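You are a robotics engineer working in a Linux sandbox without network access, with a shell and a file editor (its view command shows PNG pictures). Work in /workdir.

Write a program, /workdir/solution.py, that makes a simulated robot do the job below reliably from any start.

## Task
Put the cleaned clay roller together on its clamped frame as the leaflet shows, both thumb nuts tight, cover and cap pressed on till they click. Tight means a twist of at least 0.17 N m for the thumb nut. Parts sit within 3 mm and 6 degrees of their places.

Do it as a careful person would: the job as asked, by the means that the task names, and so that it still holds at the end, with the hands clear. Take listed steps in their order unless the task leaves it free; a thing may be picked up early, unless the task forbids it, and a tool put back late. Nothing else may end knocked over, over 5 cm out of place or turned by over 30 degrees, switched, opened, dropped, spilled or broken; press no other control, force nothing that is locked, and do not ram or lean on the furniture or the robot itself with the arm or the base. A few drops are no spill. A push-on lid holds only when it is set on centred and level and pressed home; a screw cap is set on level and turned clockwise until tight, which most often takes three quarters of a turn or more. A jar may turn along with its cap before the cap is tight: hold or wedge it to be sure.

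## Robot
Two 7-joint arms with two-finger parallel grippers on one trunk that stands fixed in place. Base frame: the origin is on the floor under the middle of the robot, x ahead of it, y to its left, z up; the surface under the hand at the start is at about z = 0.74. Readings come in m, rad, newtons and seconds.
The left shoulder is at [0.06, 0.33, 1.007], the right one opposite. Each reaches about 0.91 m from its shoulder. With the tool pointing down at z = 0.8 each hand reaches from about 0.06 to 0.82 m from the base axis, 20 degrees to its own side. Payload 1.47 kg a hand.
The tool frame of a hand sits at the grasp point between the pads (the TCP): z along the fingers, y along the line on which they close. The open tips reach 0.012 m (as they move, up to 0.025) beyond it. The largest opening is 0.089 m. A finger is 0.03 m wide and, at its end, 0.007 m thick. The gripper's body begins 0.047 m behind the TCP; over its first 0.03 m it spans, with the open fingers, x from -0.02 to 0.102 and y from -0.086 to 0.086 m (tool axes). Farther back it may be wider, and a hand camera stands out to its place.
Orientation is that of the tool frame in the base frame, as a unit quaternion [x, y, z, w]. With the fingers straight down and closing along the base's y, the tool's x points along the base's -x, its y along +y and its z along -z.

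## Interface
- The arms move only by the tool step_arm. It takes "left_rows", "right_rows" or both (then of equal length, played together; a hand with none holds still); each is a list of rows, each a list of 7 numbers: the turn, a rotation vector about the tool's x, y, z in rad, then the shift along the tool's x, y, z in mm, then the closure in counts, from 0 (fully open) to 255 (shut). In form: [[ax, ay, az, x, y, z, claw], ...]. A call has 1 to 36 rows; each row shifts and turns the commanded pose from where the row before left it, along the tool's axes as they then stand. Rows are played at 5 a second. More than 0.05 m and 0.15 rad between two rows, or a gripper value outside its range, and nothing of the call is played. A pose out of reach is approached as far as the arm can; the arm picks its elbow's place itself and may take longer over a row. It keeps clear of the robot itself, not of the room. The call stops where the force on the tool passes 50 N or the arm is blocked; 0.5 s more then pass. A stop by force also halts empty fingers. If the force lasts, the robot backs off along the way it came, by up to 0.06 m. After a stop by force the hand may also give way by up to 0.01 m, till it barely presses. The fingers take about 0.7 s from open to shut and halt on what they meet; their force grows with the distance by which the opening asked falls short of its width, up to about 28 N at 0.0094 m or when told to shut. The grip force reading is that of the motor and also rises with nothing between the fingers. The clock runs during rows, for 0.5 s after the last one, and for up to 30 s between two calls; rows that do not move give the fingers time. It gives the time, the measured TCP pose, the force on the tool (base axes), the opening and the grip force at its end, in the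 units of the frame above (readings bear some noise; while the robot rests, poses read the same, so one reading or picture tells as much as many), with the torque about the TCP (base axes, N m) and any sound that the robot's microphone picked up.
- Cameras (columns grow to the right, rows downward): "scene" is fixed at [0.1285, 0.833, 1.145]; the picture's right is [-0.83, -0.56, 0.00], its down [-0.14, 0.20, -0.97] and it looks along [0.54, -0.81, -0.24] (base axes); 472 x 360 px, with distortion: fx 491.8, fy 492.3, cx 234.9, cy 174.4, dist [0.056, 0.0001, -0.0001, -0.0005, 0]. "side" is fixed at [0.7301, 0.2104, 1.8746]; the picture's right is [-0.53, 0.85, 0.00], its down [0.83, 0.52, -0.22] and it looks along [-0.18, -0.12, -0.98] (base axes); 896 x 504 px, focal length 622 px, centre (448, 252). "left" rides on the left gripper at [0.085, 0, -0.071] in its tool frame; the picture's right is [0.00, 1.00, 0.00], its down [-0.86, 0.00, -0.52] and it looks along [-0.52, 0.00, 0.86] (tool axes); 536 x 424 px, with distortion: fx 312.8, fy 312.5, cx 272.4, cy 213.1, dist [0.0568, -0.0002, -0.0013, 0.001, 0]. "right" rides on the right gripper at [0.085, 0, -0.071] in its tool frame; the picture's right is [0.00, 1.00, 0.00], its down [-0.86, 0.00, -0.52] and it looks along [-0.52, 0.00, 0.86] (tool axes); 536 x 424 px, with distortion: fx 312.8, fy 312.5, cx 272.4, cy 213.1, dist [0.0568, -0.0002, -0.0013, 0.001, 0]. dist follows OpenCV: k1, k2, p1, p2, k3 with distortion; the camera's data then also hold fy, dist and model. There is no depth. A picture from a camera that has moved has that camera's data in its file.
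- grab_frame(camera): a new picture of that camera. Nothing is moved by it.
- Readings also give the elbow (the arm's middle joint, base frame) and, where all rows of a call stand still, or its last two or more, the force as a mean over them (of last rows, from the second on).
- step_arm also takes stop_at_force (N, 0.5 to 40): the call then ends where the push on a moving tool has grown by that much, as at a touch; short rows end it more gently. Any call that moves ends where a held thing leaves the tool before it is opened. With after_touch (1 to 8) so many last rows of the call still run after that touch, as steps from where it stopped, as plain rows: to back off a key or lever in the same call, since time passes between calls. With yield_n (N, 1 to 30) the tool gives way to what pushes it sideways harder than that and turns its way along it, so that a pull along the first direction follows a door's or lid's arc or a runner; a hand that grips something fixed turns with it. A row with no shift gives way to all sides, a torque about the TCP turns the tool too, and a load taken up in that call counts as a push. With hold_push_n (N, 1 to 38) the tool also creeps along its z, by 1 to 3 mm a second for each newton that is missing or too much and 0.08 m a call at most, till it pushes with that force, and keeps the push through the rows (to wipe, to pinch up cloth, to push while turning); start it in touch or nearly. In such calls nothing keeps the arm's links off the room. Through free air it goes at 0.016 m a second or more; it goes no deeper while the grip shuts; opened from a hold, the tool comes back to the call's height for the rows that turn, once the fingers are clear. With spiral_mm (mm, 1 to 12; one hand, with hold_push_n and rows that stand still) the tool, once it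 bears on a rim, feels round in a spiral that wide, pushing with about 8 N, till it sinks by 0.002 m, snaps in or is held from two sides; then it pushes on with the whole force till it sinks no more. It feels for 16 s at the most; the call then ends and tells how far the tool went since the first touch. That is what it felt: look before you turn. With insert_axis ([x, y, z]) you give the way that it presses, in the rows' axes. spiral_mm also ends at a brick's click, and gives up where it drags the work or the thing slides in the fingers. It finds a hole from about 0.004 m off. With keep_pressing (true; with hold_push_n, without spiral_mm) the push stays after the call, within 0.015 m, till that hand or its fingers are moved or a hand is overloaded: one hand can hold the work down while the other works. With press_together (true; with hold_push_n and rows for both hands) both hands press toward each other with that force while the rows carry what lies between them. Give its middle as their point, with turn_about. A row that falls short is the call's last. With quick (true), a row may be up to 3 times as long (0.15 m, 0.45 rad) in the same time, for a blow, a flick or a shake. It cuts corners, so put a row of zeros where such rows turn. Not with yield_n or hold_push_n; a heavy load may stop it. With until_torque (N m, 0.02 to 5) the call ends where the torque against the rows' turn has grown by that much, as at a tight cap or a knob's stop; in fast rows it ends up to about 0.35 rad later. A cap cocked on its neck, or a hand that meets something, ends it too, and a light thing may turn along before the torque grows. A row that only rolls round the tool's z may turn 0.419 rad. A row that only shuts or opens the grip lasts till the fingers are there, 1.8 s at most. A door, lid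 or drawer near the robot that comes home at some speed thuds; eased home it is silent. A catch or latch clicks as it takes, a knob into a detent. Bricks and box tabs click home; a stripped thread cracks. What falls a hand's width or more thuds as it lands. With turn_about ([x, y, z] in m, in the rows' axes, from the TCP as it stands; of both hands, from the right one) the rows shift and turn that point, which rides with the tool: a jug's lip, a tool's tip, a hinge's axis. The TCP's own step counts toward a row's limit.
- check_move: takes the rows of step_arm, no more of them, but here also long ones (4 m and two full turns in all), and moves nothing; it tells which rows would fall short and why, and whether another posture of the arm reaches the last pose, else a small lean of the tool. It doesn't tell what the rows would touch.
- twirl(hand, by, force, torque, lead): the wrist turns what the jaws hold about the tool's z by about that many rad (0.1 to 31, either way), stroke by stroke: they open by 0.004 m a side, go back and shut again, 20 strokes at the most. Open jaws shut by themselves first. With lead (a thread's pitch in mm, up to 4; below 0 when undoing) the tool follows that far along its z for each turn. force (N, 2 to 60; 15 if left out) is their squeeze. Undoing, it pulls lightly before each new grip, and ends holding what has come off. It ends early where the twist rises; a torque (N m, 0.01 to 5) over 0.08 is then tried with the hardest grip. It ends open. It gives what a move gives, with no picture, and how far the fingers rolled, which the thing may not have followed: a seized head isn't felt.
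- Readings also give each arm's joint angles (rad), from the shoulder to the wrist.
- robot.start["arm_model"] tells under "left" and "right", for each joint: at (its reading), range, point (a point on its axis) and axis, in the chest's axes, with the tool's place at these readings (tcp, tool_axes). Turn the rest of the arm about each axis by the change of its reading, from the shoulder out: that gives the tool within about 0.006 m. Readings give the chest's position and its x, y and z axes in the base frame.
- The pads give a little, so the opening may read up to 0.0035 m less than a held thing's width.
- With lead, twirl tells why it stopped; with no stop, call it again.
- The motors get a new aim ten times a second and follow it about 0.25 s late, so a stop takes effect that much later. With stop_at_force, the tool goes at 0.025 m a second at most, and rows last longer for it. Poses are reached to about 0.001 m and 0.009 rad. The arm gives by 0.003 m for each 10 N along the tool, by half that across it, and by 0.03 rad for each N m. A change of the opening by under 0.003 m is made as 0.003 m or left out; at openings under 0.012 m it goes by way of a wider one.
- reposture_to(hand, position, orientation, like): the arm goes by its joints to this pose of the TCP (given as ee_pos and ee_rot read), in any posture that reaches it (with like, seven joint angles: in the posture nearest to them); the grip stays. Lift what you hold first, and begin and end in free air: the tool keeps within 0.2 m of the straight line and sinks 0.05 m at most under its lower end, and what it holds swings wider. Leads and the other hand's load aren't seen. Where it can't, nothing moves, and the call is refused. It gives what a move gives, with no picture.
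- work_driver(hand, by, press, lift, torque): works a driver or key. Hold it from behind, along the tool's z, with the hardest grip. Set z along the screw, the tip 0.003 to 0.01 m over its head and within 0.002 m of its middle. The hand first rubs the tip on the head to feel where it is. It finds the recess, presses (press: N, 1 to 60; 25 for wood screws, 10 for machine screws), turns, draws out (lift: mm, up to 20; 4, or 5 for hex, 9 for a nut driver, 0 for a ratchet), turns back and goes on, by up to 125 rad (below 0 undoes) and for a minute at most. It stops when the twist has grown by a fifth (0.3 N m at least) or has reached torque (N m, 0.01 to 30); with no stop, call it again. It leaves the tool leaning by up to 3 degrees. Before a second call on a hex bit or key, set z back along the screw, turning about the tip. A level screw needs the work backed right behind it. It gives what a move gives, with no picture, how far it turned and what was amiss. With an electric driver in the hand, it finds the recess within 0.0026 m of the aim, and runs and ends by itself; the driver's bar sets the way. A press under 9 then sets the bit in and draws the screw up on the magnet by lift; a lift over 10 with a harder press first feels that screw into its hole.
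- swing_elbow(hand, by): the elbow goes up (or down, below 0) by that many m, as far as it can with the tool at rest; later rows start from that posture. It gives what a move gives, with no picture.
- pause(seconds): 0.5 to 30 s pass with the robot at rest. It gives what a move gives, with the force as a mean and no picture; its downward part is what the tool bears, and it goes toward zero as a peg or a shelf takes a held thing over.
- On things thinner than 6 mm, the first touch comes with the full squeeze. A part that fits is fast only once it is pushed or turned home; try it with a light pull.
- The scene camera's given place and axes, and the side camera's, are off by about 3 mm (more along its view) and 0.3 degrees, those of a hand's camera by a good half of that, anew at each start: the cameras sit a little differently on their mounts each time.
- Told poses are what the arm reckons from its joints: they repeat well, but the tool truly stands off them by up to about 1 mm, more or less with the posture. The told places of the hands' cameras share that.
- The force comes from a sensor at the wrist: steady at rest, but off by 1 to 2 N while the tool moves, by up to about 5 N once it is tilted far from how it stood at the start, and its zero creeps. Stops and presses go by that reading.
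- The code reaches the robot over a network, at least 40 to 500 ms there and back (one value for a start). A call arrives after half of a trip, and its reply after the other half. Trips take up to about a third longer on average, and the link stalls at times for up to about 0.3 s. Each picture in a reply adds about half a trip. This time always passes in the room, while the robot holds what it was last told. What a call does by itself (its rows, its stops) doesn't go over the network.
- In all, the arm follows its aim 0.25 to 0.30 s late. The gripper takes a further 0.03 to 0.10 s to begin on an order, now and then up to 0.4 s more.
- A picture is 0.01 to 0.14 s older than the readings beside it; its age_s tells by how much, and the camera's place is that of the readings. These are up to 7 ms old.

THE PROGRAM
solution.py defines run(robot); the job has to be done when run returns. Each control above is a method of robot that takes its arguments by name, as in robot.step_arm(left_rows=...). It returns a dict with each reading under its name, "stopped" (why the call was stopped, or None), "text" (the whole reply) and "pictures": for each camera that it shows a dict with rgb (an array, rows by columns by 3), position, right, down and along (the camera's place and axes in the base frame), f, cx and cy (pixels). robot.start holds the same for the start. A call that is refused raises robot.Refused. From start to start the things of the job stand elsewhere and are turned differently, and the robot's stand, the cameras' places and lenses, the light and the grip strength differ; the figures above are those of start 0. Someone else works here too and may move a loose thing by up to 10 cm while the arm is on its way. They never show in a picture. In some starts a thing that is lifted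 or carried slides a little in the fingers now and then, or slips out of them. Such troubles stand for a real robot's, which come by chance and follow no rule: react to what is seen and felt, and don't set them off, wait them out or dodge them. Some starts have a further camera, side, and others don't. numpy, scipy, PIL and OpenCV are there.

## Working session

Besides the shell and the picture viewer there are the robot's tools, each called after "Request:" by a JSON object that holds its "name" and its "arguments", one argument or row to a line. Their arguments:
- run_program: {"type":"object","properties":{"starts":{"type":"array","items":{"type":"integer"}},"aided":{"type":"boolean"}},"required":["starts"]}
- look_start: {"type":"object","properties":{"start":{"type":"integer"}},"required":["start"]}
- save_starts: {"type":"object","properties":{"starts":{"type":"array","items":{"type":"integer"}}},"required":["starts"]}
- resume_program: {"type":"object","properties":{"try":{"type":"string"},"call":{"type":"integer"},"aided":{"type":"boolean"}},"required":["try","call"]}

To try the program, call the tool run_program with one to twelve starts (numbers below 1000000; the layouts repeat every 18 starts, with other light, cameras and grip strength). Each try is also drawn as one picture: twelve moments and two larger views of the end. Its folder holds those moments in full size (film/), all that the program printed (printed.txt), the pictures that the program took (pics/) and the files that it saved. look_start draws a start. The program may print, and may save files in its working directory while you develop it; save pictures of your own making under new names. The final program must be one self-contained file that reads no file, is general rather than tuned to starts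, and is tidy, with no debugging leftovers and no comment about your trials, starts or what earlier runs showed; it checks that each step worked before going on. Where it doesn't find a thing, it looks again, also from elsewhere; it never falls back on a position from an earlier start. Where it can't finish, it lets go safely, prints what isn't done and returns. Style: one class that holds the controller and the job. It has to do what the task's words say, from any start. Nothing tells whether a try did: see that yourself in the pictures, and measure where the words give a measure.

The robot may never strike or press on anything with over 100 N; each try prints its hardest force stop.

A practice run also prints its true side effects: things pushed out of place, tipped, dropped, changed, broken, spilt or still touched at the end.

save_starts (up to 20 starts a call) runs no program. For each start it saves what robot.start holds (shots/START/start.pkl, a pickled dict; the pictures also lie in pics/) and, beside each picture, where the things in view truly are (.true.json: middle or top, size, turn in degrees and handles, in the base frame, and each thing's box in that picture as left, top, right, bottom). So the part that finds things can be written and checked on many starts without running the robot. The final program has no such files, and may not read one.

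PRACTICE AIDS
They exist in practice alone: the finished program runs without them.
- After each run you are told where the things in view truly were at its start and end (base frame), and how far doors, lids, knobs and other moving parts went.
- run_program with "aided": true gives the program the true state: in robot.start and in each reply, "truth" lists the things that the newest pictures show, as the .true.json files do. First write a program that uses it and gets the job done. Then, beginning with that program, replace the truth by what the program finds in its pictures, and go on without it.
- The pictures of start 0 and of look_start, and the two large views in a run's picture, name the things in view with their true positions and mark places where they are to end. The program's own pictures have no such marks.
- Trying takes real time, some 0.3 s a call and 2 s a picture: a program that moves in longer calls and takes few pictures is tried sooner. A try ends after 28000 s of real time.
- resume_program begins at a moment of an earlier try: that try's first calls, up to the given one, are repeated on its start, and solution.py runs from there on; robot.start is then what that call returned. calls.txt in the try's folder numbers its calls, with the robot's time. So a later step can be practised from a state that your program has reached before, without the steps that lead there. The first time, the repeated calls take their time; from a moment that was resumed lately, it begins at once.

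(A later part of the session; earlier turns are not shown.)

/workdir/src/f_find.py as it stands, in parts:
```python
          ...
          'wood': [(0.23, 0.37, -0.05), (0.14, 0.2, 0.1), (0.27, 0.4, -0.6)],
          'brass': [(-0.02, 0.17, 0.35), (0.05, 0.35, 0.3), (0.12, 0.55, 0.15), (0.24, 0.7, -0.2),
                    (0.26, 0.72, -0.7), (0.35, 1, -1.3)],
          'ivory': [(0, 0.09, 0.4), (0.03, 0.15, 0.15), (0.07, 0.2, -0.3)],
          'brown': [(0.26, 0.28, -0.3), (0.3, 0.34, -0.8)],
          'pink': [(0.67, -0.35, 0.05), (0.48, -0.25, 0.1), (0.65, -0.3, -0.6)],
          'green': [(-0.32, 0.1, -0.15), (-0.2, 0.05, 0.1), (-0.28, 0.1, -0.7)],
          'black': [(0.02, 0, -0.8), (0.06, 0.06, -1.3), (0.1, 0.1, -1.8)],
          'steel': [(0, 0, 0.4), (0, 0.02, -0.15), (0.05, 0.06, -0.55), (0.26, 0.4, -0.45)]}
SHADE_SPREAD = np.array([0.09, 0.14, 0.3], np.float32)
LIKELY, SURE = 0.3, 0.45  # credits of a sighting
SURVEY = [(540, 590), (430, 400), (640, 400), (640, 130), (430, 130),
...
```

```bash
cd /workdir && sed -n 130,208p src/e_see.py; cat src/m_move.py
```

```text
    pick = np.arange(len(pixels)), best
    fine = 0.25 * (after - before)[pick] / np.maximum((2 * here - before - after)[pick], 1e-6)
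    return offsets[1:-1][best] + np.clip(fine, -0.25, 0.25), clearness[pick]


def fit(model, pose, shots, spread, reaches=(5, 3, 2, 1.5), axes=np.eye(3), others=(), pivot=None):
    """Aligns the model's edges with the pictures'. spread tells how far the given pose may be
    off along and about the axes. Returns the pose and the share of the edges that were seen."""
    basis = np.kron(np.eye(2), axes) * np.array(spread, float)
    centre = apply(pose, model.centre if pivot is None else pivot)
    state, support = np.zeros(6), 0.0
    for reach in reaches:
        current = nudged(pose, basis @ state, centre)
        slopes, offsets, weights, outlines = [], [], [], []
        for shot in shots:
            points, directions, outline = in_sight(facing_edges, model, current, shot, others)
            if len(points) < 8:
                continue
            points = apply(current, points)
            pixels, normals = picture_normals(shot, points, directions @ current[:3, :3].T)
            offset, clearness = nearest_edges(shot, pixels, normals, reach)
            push = np.stack([np.sum((project(shot, points + 0.1 * axis) - pixels) * normals, 1) * 10
                             for axis in np.eye(3)], 1)
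            lever = points - centre - (basis @ state)[:3]
            slopes.append(np.c_[push, np.radians(np.cross(lever, push))] @ basis)
            offsets.append(offset)
            weights.append(clearness)
            outlines.append(outline)
        if not slopes:
            return pose, 0.0
        slopes, offsets, weights, outlines = map(np.concatenate, (slopes, offsets, weights, outlines))
        step = np.zeros(6)
        for scale in (reach, reach / 2, reach / 3, reach / 4):
            trust = weights / (1 + ((offsets - slopes @ step) / scale) ** 2) ** 2 * 400 / len(weights)
            step = np.linalg.solve(slopes.T @ (slopes * trust[:, None]) + np.eye(6),
                                   slopes.T @ (trust * offsets) - state)
        state += step
        support = np.average(weights * np.exp(-((offsets - slopes @ step) / 1.1) ** 2),
                             weights=np.where(outlines, 1.0, 0.5))
    return nudged(pose, basis @ state, centre), support


def finger_outline(opening):
    """Points and directions (tool axes) along the straight outlines of both fingers."""
    lines = [((16, 6.85, -4), (16, 6.85, -16)), ((15, 2.5, -1.15), (15, 6, -1.15)),
             ((11, 0.05, -0.95), (-11, 0.05, -0.95)), ((-14.65, 0.05, -5), (-14.65, 0.05, -34))]
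    base = np.array([0, opening / 2, tip_reach(opening)])
    points = np.concatenate([np.linspace(a, b, 16) + base for a, b in lines])
    directions = np.repeat([unit(np.subtract(b, a)) for a, b in lines], 16, axis=0)
    return (np.concatenate([points, points * (1, -1, 1)]),
            np.concatenate([directions, directions * (1, -1, 1)]))


def calibrate(shots):
    """The camera's true seat on the hand, from where the fingers show in its pictures."""
    spread = np.array([1.5, 1.5, 1.5, 0.15, 0.15, 0.15])
    outlines = [finger_outline(shot.opening) for shot in shots]

    def seat(state):
        return nudged(CAMERA_MOUNT, state * spread, CAMERA_MOUNT[:3, 3])

    def misfit(state, marks):
        camera = Record(pose=seat(state), lens=shots[0].lens, dist=shots[0].dist)
        return np.concatenate([np.sum((project(camera, points) - found) * normals, 1) * weight
                               for points, found, normals, weight in marks])

    state = np.zeros(6)
    for reach in (14, 9, 5, 3, 2):
        camera, marks = Record(pose=seat(state), lens=shots[0].lens, dist=shots[0].dist), []
        for shot, (points, directions) in zip(shots, outlines):
            pixels, normals = picture_normals(camera, points, directions)
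            offsets, clearness = nearest_edges(shot, pixels, normals, reach)
            found = pixels + offsets[:, None] * normals
            sides = [sample(shot.rgb, found + side * normals).max(1) for side in (-2.5, 2.5)]
            dark_on_light = np.minimum(*sides) < 0.6 * np.maximum(*sides)
            marks.append((points, found, normals, clearness * dark_on_light))
        state = least_squares(lambda x: np.r_[misfit(x, marks), x * np.sqrt(len(shots)) * 0.5], state,
                              loss='soft_l1' if reach > 5 else 'cauchy', f_scale=reach / 3).x
    return seat(state)


# ---------------------------------------------------------------- the robot at work

class Setback(Exception):
    """A step didn't work out as planned."""


class RollerAssembly:
    """Moves the two arms, keeps track of the things on the table, and does the job."""

    def __init__(self, robot):
        self.robot = robot
        self.readings, self.clicks = dict(robot.start), 0
        self.things = [Record(model=model, pose=None, state='lost', decoys=[])
                       for model in (FRAME, BOARD, *(step.model for step in LEAFLET))]
        self.frame, self.board = self.things[:2]
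        self.frames = {}  # the frame's pose as each arm sees it
        self.clutter, self.bare = np.zeros((0, 3)), np.zeros(MAP_SHAPE, np.uint8)
        self.claws = dict.fromkeys(HANDS, 0)
        self.loads = dict.fromkeys(HANDS)
        self.mounts = dict.fromkeys(HANDS, CAMERA_MOUNT)
        self.greys = dict.fromkeys(HANDS, np.array([0.0, 0.0, 5.0]))
        self.shoulders, self.wrist_senses, self.camera_offsets, self.rests = {}, {}, {}, {}
        for hand, side in zip(HANDS, (1, -1)):
            arm = robot.start['arm_model'][hand]
            self.shoulders[hand] = 1000 * np.add(robot.start['chest position'], arm['point'][1])
            self.wrist_senses[hand] = np.sign(np.dot(arm['axis'][6], arm['tool_axes'][2]))
            self.camera_offsets[hand] = (told_camera(robot.start['pictures'][hand])
                                         - self.tool(hand) @ CAMERA_MOUNT)[:3, 3]
            self.rests[hand] = tool_at(self.shoulders[hand], np.array([430, side * 620, 1060]), -Z, 0)

    # ------------------------------------------------------------ readings and moves

    def call(self, control, **arguments):
        reply = getattr(self.robot, control)(**arguments)
        self.readings.update(reply)
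        self.clicks += 'snap' in reply['text']
        return reply

    def tool(self, hand):
        pose = shift(*1000 * np.array(self.readings[hand + '_ee_pos']))
        pose[:3, :3] = Rotation.from_quat(self.readings[hand + '_ee_rot']).as_matrix()
        return pose

    def opening(self, hand):
        return 1000 * self.readings[hand + '_opening']

    def play(self, hand, poses, **options):
        """Leads the tool through these poses; the reply tells whether it was stopped."""
        rows = rows_along([self.tool(hand), *poses], self.claws[hand])
        for first in range(0, len(rows), 36):
            reply = self.call('step_arm', **{hand + '_rows': rows[first:first + 36]}, **options)
            if reply['stopped']:
                break
        return reply

    def glide(self, hand, goal, stride=25.0, **options):
        return self.play(hand, straight(self.tool(hand), goal, stride) + [goal] * 2, **options)

    def settle(self, hand, goal, tolerance=0.45):
        """Goes to a pose nearby, as exactly as the joints allow."""
        for _ in range(4):
            error = inverse(goal) @ self.tool(hand)
            if np.linalg.norm(error[:3, 3] * (1, 1, 0.6)) < tolerance and angle_between(error, np.eye(4)) < 0.3:
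                return
            if self.glide(hand, goal)['stopped']:
                raise Setback('the hand met something')
            tolerance += 0.1

    def rise(self, hand, by):
        return self.glide(hand, shift(z=by) @ self.tool(hand), stride=10)

    def lower(self, hand, height, force=7.0):
        """Goes slowly down to that height or to a touch, and gives the way that is left."""
        tool = self.tool(hand)
        self.glide(hand, shift(z=height - tool[2, 3]) @ tool, stride=5, stop_at_force=force)
        return self.tool(hand)[2, 3] - height

    def push(self, hand, force, poses=None, **options):
        """Presses straight down with that force, standing still or going through these poses."""
        tool = self.tool(hand)
        return self.play(hand, poses or [tool] * 10, hold_push_n=force,
                         insert_axis=[*map(float, -tool[2, :3])], **options)

    def set_opening(self, hand, opening):
        self.claws[hand] = int(np.clip(round((OPEN - opening) / 0.35), 0, 255))
        return self.call('step_arm', **{hand + '_rows': [[0] * 6 + [self.claws[hand]]]})

    def in_reach(self, hand, poses):
        """Asks the robot whether the arm can follow these poses from its present posture."""
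        picked = np.unique(np.linspace(0, len(poses) - 1, 36).round().astype(int))
        rows = rows_along([self.tool(hand), *(poses[k] for k in picked)], self.claws[hand])
        return 'fall short' not in self.robot.check_move(**{hand + '_rows': rows})['text']

    # ------------------------------------------------------------ paths

    def obstacles(self, *without, detail='cloud'):
        """Surface points of all that stands on the table."""
        points = np.concatenate([self.clutter] + [apply(pose, getattr(model, detail))
                                                  for model, pose in self.others(*without)])
        return points[points[:, 2] > TABLE + 1.5]

    def passable(self, hand, tool, cloud):
        """Whether the arm and its load have room to spare at this pose of the tool."""
        shoulder, load = self.shoulders[hand], self.loads[hand]
        if np.linalg.norm(wrist_of(shoulder, tool)[0] - shoulder) > ARM_LENGTH - 4:
            return False
        if load:
            pose, model = tool @ inverse(load.grasp), load.model
            gaps = box_gaps(np.array([[model.low, model.high]]), apply(inverse(pose), cloud))
            if gaps.min(initial=apply(pose, model.coarse)[:, 2].min() - TABLE) < 14:
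                return False
        return hand_room(tool, self.opening(hand), cloud, 7.5) is not None and arm_room(shoulder, tool, cloud) > 12

    def routes(self, hand, goal):
        """Clear ways to the goal, the lowest first: straight up, across in a bow, and straight down."""
        shoulder, start = self.shoulders[hand], self.tool(hand)
        joint = self.wrist_senses[hand] * np.degrees(self.readings[hand + '_joint angles'][6])
        cloud = self.obstacles(detail='coarse')
        ends = [[lifted for lifted in (shift(z=z) @ pose for z in (0, 15, 35, 70, 110, 150, 190, 240, 300))
                 if self.passable(hand, lifted, cloud)] for pose in (start, goal)]
        choices = itertools.product(*ends, (0, 50, 110, 180), (0, 0.2, 0.4))
        for a, b, rise, draw in sorted(choices, key=lambda c: c[0][2, 3] + c[1][2, 3] + 1.5 * c[2] + 400 * c[3]):
            twists = joint + wrapped(wrist_of(shoulder, a)[1] - joint), wrist_of(shoulder, b)[1]

            def across(share):
                position = a[:3, 3] + share * (b[:3, 3] - a[:3, 3])
                position += np.sin(np.pi * share) * (rise * Z + draw * (shoulder - position) * (1, 1, 0))
                axis = unit(a[:3, 2] + share * (b[:3, 2] - a[:3, 2]))
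                return tool_at(shoulder, position, axis, np.interp(share, (0, 1), twists))

            count = int((distance(a, b) + 2 * rise + 900 * draw + 2 * abs(twists[1] - twists[0])) / 14) + 3
            shares = sorted(np.linspace(0, 1, count)[1:-1], key=lambda share: (share * 61.8) % 1)
            if all(self.passable(hand, across(share), cloud) for share in shares):
                yield ((straight(start, a) if distance(start, a) else []) + eased(across)
                       + (straight(b, goal) if distance(b, goal) else []))

    def travel(self, hand, goal, then=()):
        """Goes to the goal round the obstacles, in a posture that also reaches the poses after it."""
        other = HANDS[hand == 'left']
        if goal is not self.rests[hand] and not self.loads[other]:
            self.withdraw(other)
        for remedy in (None, self.raise_elbow, self.start_afresh):
            if remedy:
                remedy(hand)
            for poses in itertools.islice(self.routes(hand, goal), 3):
                if self.in_reach(hand, [*poses, *then]):
                    if self.play(hand, poses + [goal] * 2)['stopped'] or distance(self.tool(hand), goal) > 12:
                        raise Setback('the arm was stopped on its way')
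                    return
        raise Setback('no way leads there')

    def withdraw(self, hand):
        if distance(self.tool(hand), self.rests[hand]) > 20:
            self.travel(hand, self.rests[hand])
            if abs(self.readings[hand + '_joint angles'][2]) > 0.7:
                self.start_afresh(hand)

    def raise_elbow(self, hand):
        with contextlib.suppress(self.robot.Refused):
            self.call('swing_elbow', hand=hand, by=0.2)

    def start_afresh(self, hand):
        """Takes the arm to its resting place and into a plain posture, far from its joints' ends."""
        rest = self.rests[hand]
        if distance(self.tool(hand), rest) > 20:
            poses = next(self.routes(hand, rest), [])
            while len(poses) > 1 and not self.in_reach(hand, poses):
                poses = poses[:int(0.8 * len(poses))]
            self.play(hand, poses or [self.tool(hand)])
            self.glide(hand, shift(z=max(rest[2, 3] - self.tool(hand)[2, 3], 0)) @ self.tool(hand))
        with contextlib.suppress(self.robot.Refused):
            self.call('reposture_to', hand=hand, position=list(rest[:3, 3] / 1000),
                      orientation=list(Rotation.from_matrix(rest[:3, :3]).as_quat()),
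                      like=[-0.65, 0.0, 0.0, 1.7, 0.0, 1.4, 0.0])
```

```bash
cd /workdir && cat src/n_look.py src/o_plan.py
```

```text
    # ------------------------------------------------------------ looking

    def snap(self, hand):
        picture = self.robot.grab_frame(camera=hand)['pictures'][hand]
        tool = shift(*-self.camera_offsets[hand]) @ told_camera(picture) @ inverse(CAMERA_MOUNT)
        return self.develop(hand, make_shot(picture, tool, self.opening(hand)))

    def develop(self, hand, shot):
        """Gives a picture its camera's true pose, and the shade that the table has in it."""
        shot.hand, shot.pose = hand, shot.tool @ self.mounts[hand]
        shot.grey = commonest_shade(shades_of(sample(shot.rgb, pixel_grid(shot, 6))), self.greys[hand])
        return shot

    def overview(self, x, y):
        """A picture from high above this spot, or as near to it as an arm gets."""
        hand = HANDS[int(y < 0)]
        shoulder, camera = self.shoulders[hand], downward(90 if hand == 'left' else -90) @ turn(Z, 90)
        tool = shift(max(x, 400), y, TABLE + 370) @ camera @ inverse(CAMERA_MOUNT)
        while np.linalg.norm(wrist_of(shoulder, tool)[0] - shoulder) > ARM_LENGTH - 15:
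            tool = shift(*10 * unit((shoulder - tool[:3, 3]) * (1, 1, 0))) @ tool
        self.travel(hand, tool)
        return self.snap(hand)

    def tune_camera(self, hand, shots):
        self.mounts[hand] = calibrate(shots)
        middle = map_points(TABLE)[57:200:2, 200:400:2].reshape(-1, 3)
        shades = np.concatenate([shades_of(sample(shot.rgb, project(shot, middle[in_view(shot, middle)])))
                                 for shot in shots])
        self.greys[hand] = commonest_shade(shades, np.median(shades, 0))
        for shot in shots:
            self.develop(hand, shot)

    def others(self, *without):
        """Model and pose of all else whose place is known."""
        return [(thing.model, thing.pose) for thing in self.things
                if thing not in without and thing.state not in ('held', 'lost')]

    def recognise(self, thing, shots):
        """Looks for a thing in these pictures: in its slots, upright, and then in any stance."""
        model, others = thing.model, self.others(thing)
        slots = [self.board.pose @ turn(Z, yaw) @ shift(*slot) for slot in SLOTS.get(model, ())
                 for yaw in (0, 180) if self.board.state != 'lost']
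        slots = [slot for slot in slots if all(np.hypot(*(slot - pose)[:2, 3]) > 8 for _, pose in others)]
        for stances in (None, model.stances[:1], model.stances[1:]):
            found = ([examine(model, slot, shots, others, 0) for slot in slots] if stances is None
                     else locate(model, shots, others, stances))
            found = [(score, pose) for score, pose in found if score > LIKELY
                     and all(np.linalg.norm(apply(pose, model.centre) - decoy) > 12 for decoy in thing.decoys)]
            if found:
                thing.pose, thing.state = max(found, key=lambda pair: pair[0])[1], 'loose'
                return True
        return False

    def search(self, thing):
        """Looks for a thing anew, first where it was last and then all over the table."""
        spots = LOOKOUTS
        if thing.pose is not None:
            last = thing.pose[:2, 3]
            spots = [last, last + (0, 70), *sorted(spots, key=lambda spot: np.linalg.norm(spot - last))]
        shots = []
        for spot in spots:
            with contextlib.suppress(Setback):
                shots = [*shots[-1:], self.overview(*spot)]
            if thing.model in SLOTS and thing.model is not BUSH:
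                self.recognise(self.board, shots)
            if self.recognise(thing, shots):
                return
        raise Setback(f'the {thing.model.name} is nowhere to be seen')

    def survey(self):
        """Looks the table over, and finds the frame, the parts and what stands in the way."""
        for hand in HANDS:
            self.start_afresh(hand)
        shots = [self.overview(*spot) for spot in SURVEY]
        for hand in HANDS:
            self.tune_camera(hand, [shot for shot in shots if shot.hand == hand])
        self.take_stock(shots)
        for thing in self.things:
            if thing.state == 'lost':
                with contextlib.suppress(Setback):
                    self.search(thing)

    def take_stock(self, shots):
        if not self.recognise(self.frame, shots):
            self.search(self.frame)
        self.frame.state = 'fixed'
        for hand in HANDS:
            self.frames[hand] = fit(FRAME, self.frame.pose, [shot for shot in shots if shot.hand == hand],
                                    (2, 2, 1, 0.1, 0.1, 0.5))[0]
        table, paper, wood = material_maps(shots, TABLE + 2, ('table', 'paper', 'wood'))
        self.things.append(Record(model=SHEET, pose=leaflet_pose(paper - table, self.frame.pose), state='fixed'))
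        for thing in sorted(self.things, key=lambda thing: -thing.model.radius):
            if thing.state == 'lost':
                self.recognise(thing, shots)
        self.bare = cv2.medianBlur(np.uint8(table > 0.55), 5)
        known = cv2.dilate(np.uint8(height_map(self.others()) > 2), np.ones((7, 7)))
        inland = cv2.morphologyEx(self.bare, cv2.MORPH_CLOSE, np.ones((41, 41)))
        wooden = map_points(TABLE)[cv2.medianBlur(np.uint8(wood > 0.6), 3) * inland > known]
        self.clutter = np.concatenate([wooden + z * Z for z in (4, 8, 12)])

    # ------------------------------------------------------------ planning

    def station(self, part, pose, lift, coming=(), final=False):
        """A place to take or put the part, with the costs (hands by headings) of each hold there."""
        cloud = np.concatenate([self.obstacles(part), *(apply(self.frame.pose @ step.seat, step.model.cloud)
                                                        for step in coming)])
        cloud = cloud[np.linalg.norm(cloud[:, :2] - pose[:2, 3], axis=1) < 330]
        shoulders = [self.shoulders[hand] for hand in HANDS]

        @functools.cache
        def costs(hold):
            tools = pose @ hold.grasps
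            table = np.tile(tilt_cost(tools), (2, 1))
            for tool, column in zip(tools, table.T):
                if column.min() < np.inf:
                    column += [max(strain(shoulder, shift(z=z) @ tool) for z in (0, lift)) for shoulder in shoulders]
                if column.min() < np.inf:
                    gaps = hand_room(tool, hold.width + SLACK, cloud, 1.2)
                    column += np.inf if gaps is None else np.sum(4 / gaps - 0.5)
                if column.min() < np.inf:
                    column[[arm_room(shoulder, tool, cloud) < 15 for shoulder in shoulders]] = np.inf
            return table

        return Record(pose=pose, costs=costs, final=final)

    def free_spots(self, part):
        """A few roomy spots on the bare table, near the middle of both arms' reach."""
        free = np.uint8(self.bare & (height_map(self.others(part)) < 1))
        room = MAP_CELL * cv2.distanceTransform(free, cv2.DIST_L2, 3) - part.model.radius
        points = map_points(0).reshape(-1, 3)[room.ravel() > 15]
        merits = np.minimum(room[room > 15], 70) - 0.15 * np.linalg.norm(points - (430, 0, 0), axis=1)
        spots = []
        while len(points) and len(spots) < 3:
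            spots.append(points[np.argmax(merits)])
            apart = np.linalg.norm(points - spots[-1], axis=1) > 130
            points, merits = points[apart], merits[apart]
        return spots

    def stopovers(self, part):
        """Poses on the table, no further from upright than the part is now: as set down, and once at rest."""
        model, tilt = part.model, lean(part.pose)
        for spot, stance in itertools.product(self.free_spots(part), sorted(model.stances)):
            if stance[0] < tilt + 40:
                for yaw in range(0, 360 if stance[0] or tilt > 45 else model.symmetry or 1, 45):
                    yield [shift(*spot) @ turn(Z, yaw) @ resting(model, way)
                           for way in (tipped(model, stance) if stance[0] < tilt - 45 else stance, stance)]

    def plan(self, part, step, direct=True):
        """The next leg of the part's way: to its seat or, if that is awkward, to a stopover."""
        model = part.model
        seating = [hold for hold in holds(model) if hold.skew <= step.skew]
        source = self.station(part, part.pose, HOVER)
        seat = self.station(part, self.frame.pose @ step.seat, step.entry + 20, final=True)
        best = best_leg(model, seating if direct else [], source, seat)
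        least = best.cost - EASY / 2
        for down, rest in self.stopovers(part) if best.cost > EASY else ():
            leg = best_leg(model, holds(model), source, self.station(part, down, HOVER))
            if leg.cost < least:
                onward = best_leg(model, seating, self.station(part, rest, HOVER), seat)
                if leg.cost + min(onward.cost, 100 + lean(rest)) < least:
                    best, least, leg.rest = leg, leg.cost + min(onward.cost, 100 + lean(rest)), rest
                if max(leg.cost, onward.cost) < EASY:
                    break
        if best.cost == np.inf:
            raise Setback(f'the {model.name} is out of reach')
        return best

    def gets_walled_in(self, part, step):
        """Whether the part will be hard to reach once the steps before its own are done."""
        now, later = (best_leg(part.model, holds(part.model), station, station).cost
                      for station in (self.station(part, part.pose, HOVER, coming)
                                      for coming in ((), LEAFLET[:LEAFLET.index(step)])))
        return later > now + 2 * EASY
```

```bash
cd /workdir && cat src/p_handle.py src/q_job.py dev_base.py dev_log.py lg.sh
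```

```text
    # ------------------------------------------------------------ handling

    def recheck(self, part, shot):
        """Settles a part's pose from close by; a part that has moved or gone calls for a new plan."""
        model, others, expected = part.model, self.others(part), part.pose
        upended = expected @ shift(*model.centre) @ turn(X, 180) @ shift(*-model.centre)
        found = [examine(model, pose, [shot], others, 5)
                 for pose in ([expected, upended] if INVERTED in model.stances else [expected])]
        if max(score for score, _ in found) < SURE:
            found += locate(model, [shot], others, model.stances)
        score, pose = max(found, key=lambda pair: pair[0])
        if score < LIKELY:
            part.state = 'lost'
            part.decoys.append(apply(expected, model.centre))
            raise Setback(f'the {model.name} is not where it was seen')
        part.pose = pose
        if distance(pose, expected) > 8 or angle_between(pose, expected) > 14:
            raise Setback(f'the {model.name} lies otherwise than planned')

    def pick(self, part, leg):
        hand, model = leg.hand, part.model
        self.set_opening(hand, leg.width + SLACK)
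        goal = part.pose @ leg.grasp
        hover = max(HOVER, apply(part.pose, model.cloud)[:, 2].max() + 40 - goal[2, 3])
        self.travel(hand, shift(z=hover) @ goal, then=[goal])
        shots = [self.snap(hand)]
        self.recheck(part, shots[-1])
        self.glide(hand, shift(z=25) @ part.pose @ leg.grasp, stride=10, stop_at_force=7)
        shots.append(self.snap(hand))
        self.recheck(part, shots[-1])
        part.pose = examine(model, part.pose, shots, self.others(part), 0)[1]
        goal = part.pose @ leg.grasp
        self.settle(hand, shift(z=22) @ goal)
        if self.lower(hand, goal[2, 3]) > 2:
            raise Setback(f'the fingers met something by the {model.name}')
        self.settle(hand, goal, 0.6)
        offset = apply(inverse(self.tool(hand)), goal[:3, 3]) * (1, 0, 1)
        self.set_opening(hand, 0)
        if not -4 < self.opening(hand) - leg.width < 2:
            self.set_opening(hand, leg.width + SLACK)
            raise Setback(f'the fingers missed the {model.name}')
        part.grasp, part.width, part.state = leg.grasp @ shift(*-offset), self.opening(hand), 'held'
        self.loads[hand] = part
        self.rise(hand, 40)
        self.inspect_load(hand)

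    def inspect_load(self, hand):
        """Sees how the part sits in the fingers by now, and gives the picture."""
        part, shot = self.loads[hand], self.snap(hand)
        if self.opening(hand) < part.width - 5:
            raise Setback(f'the {part.model.name} has slipped out')
        model, pose, axes = part.model, shot.tool @ inverse(part.grasp), shot.tool[:3, :3]
        spin, pivot = 3 if model.symmetry else 0, part.grasp[:3, 3]
        slid = polish(model, pose, [shot], (8, 0, 10, 0, 12, 0), axes=axes, pivot=pivot)
        fits = [fit(model, pose, [shot], (2, 0.5, 0.3, 0.3, 1, spin), axes=axes, pivot=pivot),
                fit(model, slid, [shot], (3, 0.5, 3, 0.3, 4, spin), axes=axes, pivot=pivot)]
        pose = fits[int(fits[1][1] > fits[0][1] + 0.06)][0]
        part.grasp = inverse(pose) @ shot.tool
        return shot

    def release(self, hand):
        part = self.loads[hand]
        part.pose, part.state, self.loads[hand] = self.tool(hand) @ inverse(part.grasp), 'loose', None
        self.set_opening(hand, part.width + SLACK + 1)
        self.rise(hand, 35)

    def set_down(self, hand, pose):
        part = self.loads[hand]
        self.travel(hand, shift(z=45) @ pose @ part.grasp, then=[pose @ part.grasp])
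        self.inspect_load(hand)
        goal = pose @ part.grasp
        self.settle(hand, shift(z=22) @ goal)
        self.lower(hand, goal[2, 3] - 1, force=5)
        self.release(hand)

    def free_hands(self):
        """Puts back what the hands hold, or notes that it has been lost."""
        for hand, part in self.loads.items():
            if part and self.opening(hand) > part.width - 5:
                with contextlib.suppress(Setback, self.robot.Refused):
                    self.set_down(hand, part.pose)
            if self.loads[hand]:
                if self.opening(hand) > part.width - 5:
                    self.lower(hand, TABLE)
                self.release(hand)
                part.state = 'lost'

    # ------------------------------------------------------------ fitting

    def slide_in(self, hand, step, goal):
        """Lowers the part onto its seat, feeling for the way where it catches. Tells whether it got there."""
        floor = goal[2, 3] + UNSCREWED * (step.fixing == 'thread')
        self.settle(hand, shift(z=step.entry + 4) @ goal)
        for attempt in range(5):
            if attempt % 2:
                self.push(hand, 12, [self.tool(hand)] * 3, spiral_mm=3 + attempt // 2)
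            elif attempt and step.model.symmetry and step.model is not PLATE:
                tool, axis = self.tool(hand), (self.tool(hand) @ inverse(self.loads[hand].grasp))[:3, 3]
                swing = 12 * attempt if step.model is not COVER else 4
                self.push(hand, 6, [nudged(tool, np.r_[0, 0, 0, 0, 0, swing * np.sin(phase)], axis)
                                    for phase in np.linspace(0, 2 * np.pi, 36)])
            if self.opening(hand) < self.loads[hand].width - 5:
                break
            if self.lower(hand, floor - 4) < 6.3:
                return True
        return False

    def screw_tight(self, hand, goal):
        """Turns the nut down until it is tight; one that binds on its way is taken off again."""
        self.push(hand, 6)
        for _ in range(6):
            reply = self.call('twirl', hand=hand, by=31, force=20, torque=0.24, lead=1.25)
            if 'torque asked for' in reply['text']:
                return True
        return False

    def click_home(self, hand, clicks):
        """Presses ever harder, and tells whether the click was heard."""
        for force in (16, 24, 32):
            if self.clicks == clicks:
                self.push(hand, force)
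        self.rise(hand, 4)
        return self.clicks > clicks

    def is_seated(self, hand, part, step, seat):
        """Looks whether the part sits where it belongs."""
        model, shot = part.model, self.snap(hand)
        others = neighbours(model, seat, self.others(part))
        spread = (1, 1, 1.5, 1, 1, 3 if model.symmetry else 0)
        fits = [fit(model, shift(z=z) @ seat, [shot], spread, others=others) for z in (0, 4, 8, step.entry)]
        part.pose, support = max(fits, key=lambda pair: pair[1] + 0.04 * (pair is fits[0]))
        return distance(part.pose, seat) < 3 and credit(model, part.pose, [shot], support, others) > 0.2

    def install(self, part, step, leg):
        """Takes the held part to its seat, makes it fast, lets go and checks it."""
        hand, place, clicks = leg.hand, inverse(self.frame.pose) @ leg.target, self.clicks
        for _ in range(3):
            goal = self.frames[hand] @ place @ part.grasp
            self.travel(hand, shift(z=step.entry + 22) @ goal, then=[goal])
            shot = self.inspect_load(hand)
            seat = fit(FRAME, self.frames[hand], [shot], (1.5, 1.5, 0.3, 0.1, 0.1, 0.3),
                       others=[*self.others(self.frame), (part.model, shot.tool @ inverse(part.grasp))])[0] @ place
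            goal = seat @ part.grasp
            if self.slide_in(hand, step, goal):
                break
        else:
            raise Setback(f'the {part.model.name} does not go in')
        fast = True
        if step.fixing == 'push':
            self.push(hand, 10)
        elif step.fixing == 'click':
            fast = self.click_home(hand, clicks)
        elif step.fixing == 'thread':
            fast = self.screw_tight(hand, goal)
        self.release(hand)
        if not self.is_seated(hand, part, step, seat) or not fast:
            raise Setback(f'the {part.model.name} is not home')
        part.pose, part.state = self.frame.pose @ place, 'fitted'

    # ------------------------------------------------------------ the job

    def spare(self, step):
        """The parts for this step that aren't fitted yet."""
        return [thing for thing in self.things if thing.model is step.model and thing.state != 'fitted']

    def advance(self, part, step, direct=True):
        """Takes a part one leg further on its way."""
        try:
            if part.state == 'lost':
                self.search(part)
            leg = self.plan(part, step, direct)
            self.pick(part, leg)
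            if leg.final:
                self.install(part, step, leg)
            else:
                self.set_down(leg.hand, leg.target)
                part.pose = leg.rest
        except (Setback, self.robot.Refused) as trouble:
            print(f'{step.model.name}: {trouble}')
            self.free_hands()

    def fetch_early(self):
        """Brings forward the parts that the growing roller would wall in."""
        for step in LEAFLET:
            for part in self.spare(step):
                for _ in range(3):
                    if part.state == 'lost' or not self.gets_walled_in(part, step):
                        break
                    self.advance(part, step, direct=False)

    def accomplish(self, step):
        seat = self.frame.pose @ step.seat
        for _ in range(12):
            part = min(self.spare(step), key=lambda thing: np.inf if thing.pose is None else distance(thing.pose, seat))
            self.advance(part, step)
            if part.state == 'fitted':
                return
        raise Setback(f'the {step.model.name} could not be fitted')

    def work(self):
        done = 0
        try:
            self.survey()
            self.fetch_early()
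            for step in LEAFLET:
                self.accomplish(step)
                done += 1
            print('The clay roller is put together.')
        except (Setback, self.robot.Refused) as trouble:
            print(f'Stopped: {trouble}. Not fitted:', ', '.join(step.model.name for step in LEAFLET[done:]))
        for hand in HANDS:
            with contextlib.suppress(Setback, self.robot.Refused):
                self.withdraw(hand)


def run(robot):
    RollerAssembly(robot).work()
import pickle,time,traceback
np.set_printoptions(precision=2,suppress=True,linewidth=200)
LOG=open('log.txt','w')
def log(*a): print(*a,file=LOG); LOG.flush()
class Spy:
    def __init__(s,robot): s._r=robot; s.out=[]; s.n=0; s.tag=''; s.st=dict(robot.start); s.truth=robot.start.get('truth')
    def __getattr__(s,name):
        f=getattr(s._r,name)
        if name in('start','Refused'): return f
        def g(**k):
            s.n+=1
            try: o=f(**k)
            except s._r.Refused as e: log(f'#{s.n}',name,'REFUSED',e); raise
            if o.get('truth'): s.truth=o['truth']
            if name=='grab_frame':
                c=k['camera']; p=dict(o['pictures'][c]); p.update(hand=c,tag=s.tag,st={a:v for a,v in s.st.items() if a not in('pictures','text','truth','arm_model')},truth=o.get('truth')); s.out.append(p); log(f'#{s.n} snap',len(s.out)-1,c,s.tag)
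            elif name=='check_move':
                if 'short' in o['text']: log(f'#{s.n} check',o['text'])
            else:
                s.st.update(o); hs=[k['hand']] if 'hand' in k else [h for h in HANDS if h+'_rows' in k]
                args={a:(len(b) if a.endswith('rows') else np.round(b,2).tolist() if isinstance(b,(list,float)) else b) for a,b in k.items() if a not in('hand','position','orientation','like')}
                extra=[l for l in o['text'].split('\n') if not l.startswith(('left_','right_','chest','clock','left joints','right joints'))]
                for h in hs: log(f'#{s.n}',name if name!='step_arm' else '',' '.join(f'{a}={b}' for a,b in args.items()),f"t={o['clock']}",np.array(o[h+'_ee_pos'])*1000,'F',o[h+'_ft_force'],'T',o[h+'_wrist_torque'],'w',round(o[h+'_opening']*1000,1),*(['q',np.degrees(o[h+'_joint angles']).round().astype(int).tolist()] if args.get(h+'_rows',99)>12 and len(args)==1 or name!='step_arm' else []),*(['|',*extra] if extra else []))
            return o
        return g
    def save(s): pickle.dump(s.out,open('shots.pkl','wb'))
NAMES={'roller bush':BUSH,'long roller':LONG_ROLLER,'short roller':SHORT_ROLLER,'spacer tube':TUBE,'roller side plate':PLATE,'thumb nut':NUT,'roller gear':GEAR,'gear cover':COVER,'roller hand crank':CRANK,'shaft cap':CAP,'roller parts board':BOARD}
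def true_pose(t):
    m=NAMES[t['name']]; T=shift(*np.array(t['centre'])*1000)@turn(Z,t['yaw'])
    if m is BOARD or not t['tilt']: T[2,3]=t['foot_top_z'][0]*1000; return T@shift(-m.centre[0],0,0)
    return T@shift(*-m.centre)
def in_frame(job,pose):
    T=inverse(job.frame.pose)@pose; return f'{T[:3,3]} yaw {heading(T):.1f} lean {lean(T):.1f}'
def tell_truth(job,model):
    for t in job.robot.truth or []:
        if NAMES.get(t['name']) is model: log('   TRUE',t['name'],in_frame(job,true_pose(t)),'tilt',t['tilt'])
def _wrap_fn(name,show):
    f=globals()[name]
    def g(*a,**k):
        r=f(*a,**k)
        if _DEPTH[0] and _DEPTH[0][-1] in _SHOW.get(name,()): log('     ',name,show(a,k,r))
        return r
    globals()[name]=g
_DEPTH=[[]]; _SHOW={'examine':('recheck',),'fit':('inspect_load','is_seated','install')}
def _rel(a,k,r):
    ax=k.get('axes',np.eye(3)); pv=k.get('pivot'); pv=a[0].centre if pv is None else pv
    d=(apply(r[0],pv)-apply(a[1],pv))@ax; w=np.degrees(Rotation.from_matrix(r[0][:3,:3]@a[1][:3,:3].T).as_rotvec())@ax
    return f'{a[0].name} {r[1]:.2f} d{d} w{w}'
_wrap_fn('examine',lambda a,k,r:f'{r[0]:.2f} {apply(r[1],a[0].centre)} yaw {heading(r[1]):.0f} lean {lean(r[1]):.0f}')
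_wrap_fn('fit',_rel)
def _truth_of(job,model,pose):
    c=[t for t in job.robot.truth or [] if NAMES.get(t['name']) is model]
    if not c: return 'no truth'
    t=min(c,key=lambda t:np.linalg.norm(np.array(t['centre'])*1000-apply(pose,model.centre)))
    e=apply(pose,model.centre)-np.array(t['centre'])*1000
    return f"ERR {e} yaw {wrapped(heading(pose)-t['yaw'],model.symmetry or 360) if model.symmetry else 0:.1f} lean {lean(pose):.1f} true tilt {t['tilt']} foot {t['foot_top_z'][0]*1000-740:.0f}"
class Dev(RollerAssembly): pass
def _wrap(name,before=None,after=None):
    f=getattr(RollerAssembly,name)
    def g(self,*a,**k):
        _DEPTH[0].append(name); t0=time.time()
        if before: before(self,*a,**k)
        try: r=f(self,*a,**k)
        except Setback as e: log('  !!',name,e); raise
        finally: _DEPTH[0].pop()
        if after: after(self,r,time.time()-t0,*a,**k)
        return r
    setattr(Dev,name,g)
def _tag(s,part,step,direct=True): s.robot.tag=step.model.name; log('=====',LEAFLET.index(step),step.model.name,part.state,'t',s.readings['clock'])
_wrap('advance',_tag)
_wrap('plan',after=lambda s,r,dt,part,*a,**k:log('  plan',r.hand,f'{r.cost:.1f}','final' if r.final else f'stop {r.target[:3,3]} lean {lean(r.target):.0f}','w',r.width,'tilt',[round(180-lean(q@r.grasp)) for q in (part.pose,r.target)],'yaw',[round(heading(q@r.grasp)) for q in (part.pose,r.target)],f'{dt:.0f}s'))
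_wrap('recheck',after=lambda s,r,dt,part,shot:log('  recheck',_truth_of(s,part.model,part.pose)))
def _load(s,r,dt,hand): p=s.loads[hand]; log('  inhand',_truth_of(s,p.model,r.tool@inverse(p.grasp)))
_wrap('inspect_load',after=_load)
_wrap('install'); _wrap('search',after=lambda s,r,dt,t:log('  found',t.model.name,t.pose[:3,3],_truth_of(s,t.model,t.pose)))
_wrap('lower',after=lambda s,r,dt,*a,**k:log(f'  lower left {r:.1f}'))
_wrap('is_seated',after=lambda s,r,dt,hand,part,step,seat:log('  seated',r,(inverse(seat)@part.pose)[:3,3],in_frame(s,part.pose),_truth_of(s,part.model,part.pose)))
_wrap('survey',after=lambda s,r,dt:log('survey',f'{dt:.0f}s',[(t.model.name,t.state if t.pose is None else t.pose[:3,3].round().tolist()) for t in s.things],len(s.clutter)))
def run(robot):
    job=Dev(Spy(robot))
    try: job.work()
    except Exception: log(traceback.format_exc()); print(traceback.format_exc()[-400:])
    job.robot.save()
#!/bin/bash
# compact log view: lg.sh run [from-pattern] [lines]
sed -n "/${2:-.}/,\$p" runs/$1/log.txt | grep -v -E " snap |^#[0-9]+  (left|right)_rows=[0-9]+ t=[^|]*$" | sed -E 's/insert_axis=\[[^]]*\] //; s/stopped in row [0-9]+ \((left|right) hand\): //; s/the force on the tool changed by as much as was asked/TOUCH/; s/; the commanded pose[^|]*//; s/(left|right)_rows=/r/; s/stop_at_force/saf/; s/ T \[[^]]*\]//; s/  +/ /g' | cut -c1-260 | head -${3:-60}
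```

```bash
cd /workdir && cat dev.py t_stock.py plantest.py; ls runs; df -h /workdir | tail -1
```

```text
import glob,pickle,os
_here=os.path.dirname(os.path.abspath(__file__))
exec(''.join(open(f).read() for f in sorted(glob.glob(_here+'/src/*.py'))))
from PIL import Image, ImageDraw
from geo import tile
def told_cam(p):
    T=shift(*np.array(p['position'])*1000); T[:3,:3]=Rotation.from_matrix(np.array([p['right'],p['down'],p['along']]).T).as_matrix(); return T
def told_tool(st,h):
    T=shift(*np.array(st[h+'_ee_pos'])*1000); T[:3,:3]=Rotation.from_quat(st[h+'_ee_rot']).as_matrix(); return T
def loadshots(run,mounts=None):
    out=[]; P=pickle.load(open(f'{_here}/runs/{run}/shots.pkl','rb')); bias={}
    if mounts is None and os.path.exists(f'{_here}/runs/{run}/mounts.pkl'): mounts=pickle.load(open(f'{_here}/runs/{run}/mounts.pkl','rb'))
    for h in ('left','right'):
        d=[told_cam(p)[:3,3]-(told_tool(p['st'],h)@CAMERA_MOUNT)[:3,3] for p in P if p['hand']==h]
        if d: bias[h]=np.median(d,0)
    for p in P:
        h=p['hand']; tool=shift(*-bias[h])@told_cam(p)@inverse(CAMERA_MOUNT)
        s=make_shot(p,tool,p['st'][h+'_opening']*1000); s.pose=tool@(mounts[h] if mounts else CAMERA_MOUNT); s.hand=h; s.tag=p['tag']; s.raw=p['rgb']; s.st=p['st']; s.truth=p.get('truth'); out.append(s)
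    return out
def overlay(shot,items,size=440,pad=1.15,gamma=0.75,label='',full=False,dots=True):
    pts=[]
    for model,pose in items:
        p,d,o=in_sight(facing_edges,model,pose,shot,[(m,q) for m,q in items if q is not pose]); pts.append((project(shot,apply(pose,p)),o))
    allp=np.concatenate([p for p,_ in pts]) if pts else np.zeros((0,2))
    if full or len(allp)==0: c=np.array([268,212]); half=268
    else: c=(allp.min(0)+allp.max(0))/2; half=max((allp.max(0)-allp.min(0)).max()/2*pad+4,20)
    k=size/(2*half); A=np.array([[k,0,size/2-k*c[0]],[0,k,size/2-k*c[1]]])
    raw=shot.raw if hasattr(shot,'raw') else shot.rgb
    im=cv2.warpAffine((255*(raw/255.)**gamma).astype(np.uint8),A,(size,size),flags=cv2.INTER_CUBIC)
    if dots:
      for p,o in pts:
        for q,oo in zip(p@A[:,:2].T+A[:,2],o): cv2.circle(im,(int(q[0]*16),int(q[1]*16)),12,(0,255,0) if oo else (0,160,255),-1,cv2.LINE_AA,4)
    cv2.putText(im,label,(3,12),0,0.42,(255,255,0),1,cv2.LINE_AA)
    return im
NAMES={'roller bush':BUSH,'long roller':LONG_ROLLER,'short roller':SHORT_ROLLER,'spacer tube':TUBE,'roller side plate':PLATE,'thumb nut':NUT,'roller gear':GEAR,'gear cover':COVER,'roller hand crank':CRANK,'shaft cap':CAP,'roller parts board':BOARD}
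def load(run):
    f=f'{_here}/runs/{run}/mounts.pkl'; S=loadshots(run)
    if not os.path.exists(f):
        pickle.dump({h:calibrate([s for s in S[:10] if s.hand==h]) for h in HANDS},open(f,'wb')); S=loadshots(run)
    for h in HANDS:
        mid=map_points(TABLE)[57:200:2,200:400:2].reshape(-1,3)
        sh=np.concatenate([shades_of(sample(s.rgb,project(s,mid[in_view(s,mid)]))) for s in S[:10] if s.hand==h]); g=commonest_shade(sh,np.median(sh,0))
        for s in S:
            if s.hand==h: s.grey=commonest_shade(shades_of(sample(s.rgb,pixel_grid(s,6))),g)
    return S
def tpose(t):
    m=NAMES[t['name']]
    return shift(*np.array(t['centre'])*1000)@turn(Z,t['yaw'])@turn(X,180 if t['tilt']>170 else 0)@shift(*-m.centre)
def truths(s,m): return [t for t in s.truth or [] if NAMES.get(t['name']) is m]
from surveys import *
import sys,time
def stock(L,cache=True):
    S,T=survey(L)
    job=RollerAssembly(Record(start=pickle.load(open(f'/workdir/shots/{L}/start.pkl','rb'))))
    for h in HANDS: job.tune_camera(h,[s for s in S if s.hand==h])
    job.take_stock(S)
    pickle.dump(dict(things=[(t.model.name,t.pose,t.state) for t in job.things],clutter=job.clutter,bare=job.bare,greys=job.greys,mounts=job.mounts),open(f'/workdir/runs/{SURV[L]}/stock.pkl','wb'))
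    return job,S,T
def cached(L,shots=False):
    job=RollerAssembly(Record(start=pickle.load(open(f'/workdir/shots/{L}/start.pkl','rb'))))
    d=pickle.load(open(f'/workdir/runs/{SURV[L]}/stock.pkl','rb')); job.things.append(Record(model=SHEET))
    for t,(n,p,st) in zip(job.things,d.pop('things')): t.pose,t.state=p,st
    vars(job).update(d); job.frames=dict.fromkeys(HANDS,job.frame.pose)
    if not shots: return job
    S,T=survey(L); return job,[job.develop(s.hand,s) for s in S],T
if __name__=='__main__':
  for L in map(int,sys.argv[1:]):
    t0=time.time(); job,S,T=stock(L); dt=time.time()-t0
    items=[(NAMES[t['name']],true_pose(t)) for t in T if t['name'] in NAMES]; out=[]
    for t in job.things:
        m=t.model
        if t.state=='lost': out.append(m.name+':LOST'); continue
        if m is SHEET: out.append(f'leaf {(t.pose[:2,3]-job.frame.pose[:2,3]).round()} {heading(t.pose):.0f}')
        if m in (SHEET,FRAME): continue
        d,P=min([(np.linalg.norm(apply(t.pose,m.centre)-apply(P,m.centre)),P) for mm,P in items if mm is m],key=lambda x:x[0])
        a=abs(wrapped(heading(P)-heading(t.pose),m.symmetry)) if m.symmetry else 0
        sc=examine(m,t.pose,S,job.others(t),0)[0]
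        out.append(f'{m.name.split()[0 if "roller" in m.name else -1][:5]}{sc*100:.0f}'+(f'(d{d:.0f})' if d>3 else '')+(f'(a{a:.0f})' if a>4 else '')+(f'(t{lean(t.pose):.0f})' if lean(t.pose)>3 else ''))
    print(L,*out,len(job.clutter)//3,round(dt),flush=True)
from t_stock import *
for L in map(int,sys.argv[1:]):
    job=cached(L); out=[]; t0=time.time()
    for st in LEAFLET:
        for t in job.things:
            if t.model is st.model and t.state=='loose' and job.gets_walled_in(t,st):
                p=job.plan(t,st,False); t.pose=p.rest; out.append(f'EARLY {t.model.name} {p.cost:.1f}')
    out.append(f'[{time.time()-t0:.0f}s]')
    for st in LEAFLET:
        seat=job.frame.pose@st.seat; c=[t for t in job.things if t.model is st.model and t.state=='loose']
        if not c:
            t=[t for t in job.things if t.model is st.model and t.state=='lost'][0]; out.append('-'); t.pose=seat; t.state='fitted'; continue
        part=min(c,key=lambda t:distance(t.pose,seat)); txt=st.model.name.split()[-1][:4]+':'
        if L==7 and st is LEAFLET[1]: part.pose=shift(*part.pose[:2,3],0)@resting(BUSH,INVERTED)
        for k in range(4):
            t1=time.time()
            try: p=job.plan(part,st)
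            except Setback: txt+='NONE'; break
            tl=[round(180-lean(q@p.grasp)) for q in (part.pose,p.target)]
            txt+=f'{p.hand[0]}{p.cost:.1f}'+(f't{tl[0]}/{tl[1]}' if max(tl)>3 else '')+(f'[{time.time()-t1:.0f}s]' if time.time()-t1>4 else '')
            part.pose=p.target if p.final else p.rest
            if p.final: break
            txt+=f'>({p.target[0,3]:.0f},{p.target[1,3]:.0f})'
        out.append(txt); part.pose=seat; part.state='fitted'
    print(L,*out,round(time.time()-t0),flush=True)
002_start0
003_start0
005_start0
006_start0
007_start0
007_start24
007_start6
008_start0
008_start7
009_start9
010_start19
010_start20
010_start21
010_start22
010_start23
010_start26
010_start28
010_start29
011_start30
011_start31
011_start32
011_start33
011_start34
011_start35
011_start42
012_start7
013_start10
013_start17
013_start4
013_start7
/dev/vda        252G  2.5G   79G   3% /
```

```bash
cd /workdir && python3 - <<'E'
p='src/f_find.py'; s=open(p).read()
a=s.index("          'brass': ["); b=s.index("SHADE_SPREAD =")
s=s[:a]+"""          'brass': [(-0.02, 0.17, 0.35), (0.05, 0.35, 0.3), (0.12, 0.55, 0.15), (0.24, 0.7, -0.2),
                    (0.2, 0.58, -0.5), (0.28, 0.8, -0.85), (0.35, 1, -1.3)],
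          'ivory': [(0, 0.09, 0.4), (0.03, 0.15, 0.15), (0.07, 0.2, -0.3), (0.1, 0.2, -0.7)],
          'brown': [(0.26, 0.28, -0.3), (0.3, 0.34, -0.8), (0.3, 0.36, -1.3)],
          'pink': [(0.67, -0.35, 0.05), (0.48, -0.25, 0.1), (0.38, -0.21, 0.12), (0.65, -0.3, -0.6),
                   (0.77, -0.33, -0.35), (0.85, -0.32, -0.8), (0.85, -0.3, -1.15)],
          'green': [(-0.32, 0.1, -0.15), (-0.2, 0.05, 0.1), (-0.28, 0.1, -0.7)],
          'black': [(0.02, 0, -0.8), (0.06, 0.06, -1.3), (0.1, 0.1, -1.8), (0.18, 0.22, -1.4)],
          'steel': [(0, 0, 0.4), (0, 0.02, -0.15), (0.06, 0.1, -0.57), (0.26, 0.4, -0.45)]}
"""+s[b:]
open(p,'w').write(s)
E
export OMP_NUM_THREADS=1; (python3 t_stock.py 0 1 2 3 4 5 6 7 8 > /tmp/a.txt 2>&1 &) ; timeout 560 python3 t_stock.py 9 10 11 12 13 14 15 16 17 > /tmp/b.txt 2>&1; sleep 10; cat /tmp/a.txt /tmp/b.txt
```

```text
0 board63 bush62 bush61 long57 short45 tube67 tube65 plate58 nut63 nut55 gear39 gear36(a24) cover58 crank52 cap65 leaf [184.  30.] -96 320 31
1 board65 bush57 bush53 long60 short51 tube69 tube66 plate51(t14) nut63 nut63 gear48 gear48 cover59 crank57 cap76 leaf [192. -70.] -84 230 34
2 board66 bush54 bush54 long46 short43 tube69 tube68 plate61 nut60 nut59 gear48 gear44 cover54 crank50 cap73 leaf [180. -80.] -78 302 34
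3 board52 bush48 bush44 long53 short50 tube73 tube64 plate60 nut55 nut46 gear53 gear52 cover51 crank52 cap69 leaf [196. -40.] -82 298 37
4 board73 bush56 bush52 long53 short67 tube75 tube64 plate59 nut77 nut63 gear46 gear40 cover56 crank52 cap75 leaf [218.   0.] -94 127 35
5 board43 bush47 bush39 long45 short52 tube70 tube63 plate51(t8) nut68 nut42 gear48 gear46 cover48 crank54 cap65 leaf [198.  80.] -98 102 35
6 board45 bush55 bush49 long56 short51 tube69 tube66 plate70 nut64 nut43 gear46(a29) gear40(a30) cover58 crank54 cap59 leaf [204.  30.] -98 457 36
7 board59 bush53 bush38 long56 short49 tube63 tube58 plate59 nut63 nut50 gear50 gear48 cover68 crank50 cap68 leaf [ 194. -120.] -84 430 33
8 board56 bush57 bush45 long57 short50 tube64 tube61 plate48(t4) nut59 nut39 gear52 gear36(a30) cover51 crank47 cap63 leaf [194.  30.] -94 321 29
9 board66 bush67 bush58 long60 short60 tube71 tube58 plate65 nut64 nut61 gear59 gear47 cover62 crank55 cap74 leaf [186. -10.] -92 726 33
10 board60 bush59 bush57 long52 short54 tube71 tube65 plate51(t7) nut69 nut58 gear49 gear45 cover64 crank48 cap70 leaf [ 204. -110.] -82 147 34
11 board67 bush54 bush51 long44 short41 tube67 tube68 plate64 nut64 nut56 gear54 gear37(a27) cover54 crank55 cap54 leaf [208.  40.] -94 46 32
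12 board56 bush54 bush38 long57 short57 tube73 tube71 plate49(d4) nut49(d3) nut41 gear50 gear39(d3)(a29) cover55 crank32(d3) cap44 leaf [186.  20.] -96 569 38
13 board75 bush65 bush63 long56 short51 tube66 tube57 plate58 nut44 nut43 gear61 gear39 cover66 crank57 cap46 leaf [168.  10.] -90 44 30
14 board65 bush61 bush46 long54 short41 tube68 tube64 plate66 nut64 nut63 gear51 gear48 cover68 crank60 cap70 leaf [188.  40.] -86 305 34
15 board66 bush62 bush53 long54 short62 tube79 tube75 plate70 nut67 nut59 gear57 gear51 cover62 crank58 cap76 leaf [222.  60.] -94 357 35
16 board51 bush52 bush40 long45 short49 tube73 tube33 plate42(d9) nut61 nut42 gear49 gear45 cover56 crank59 cap69 leaf [208.  10.] -86 184 35
17 board70 bush62 bush58 long61 short50 tube72 tube67 plate66 nut70 nut67 gear53 gear44 cover48 crank52 cap80 leaf [208. -10.] -90 339 30
```

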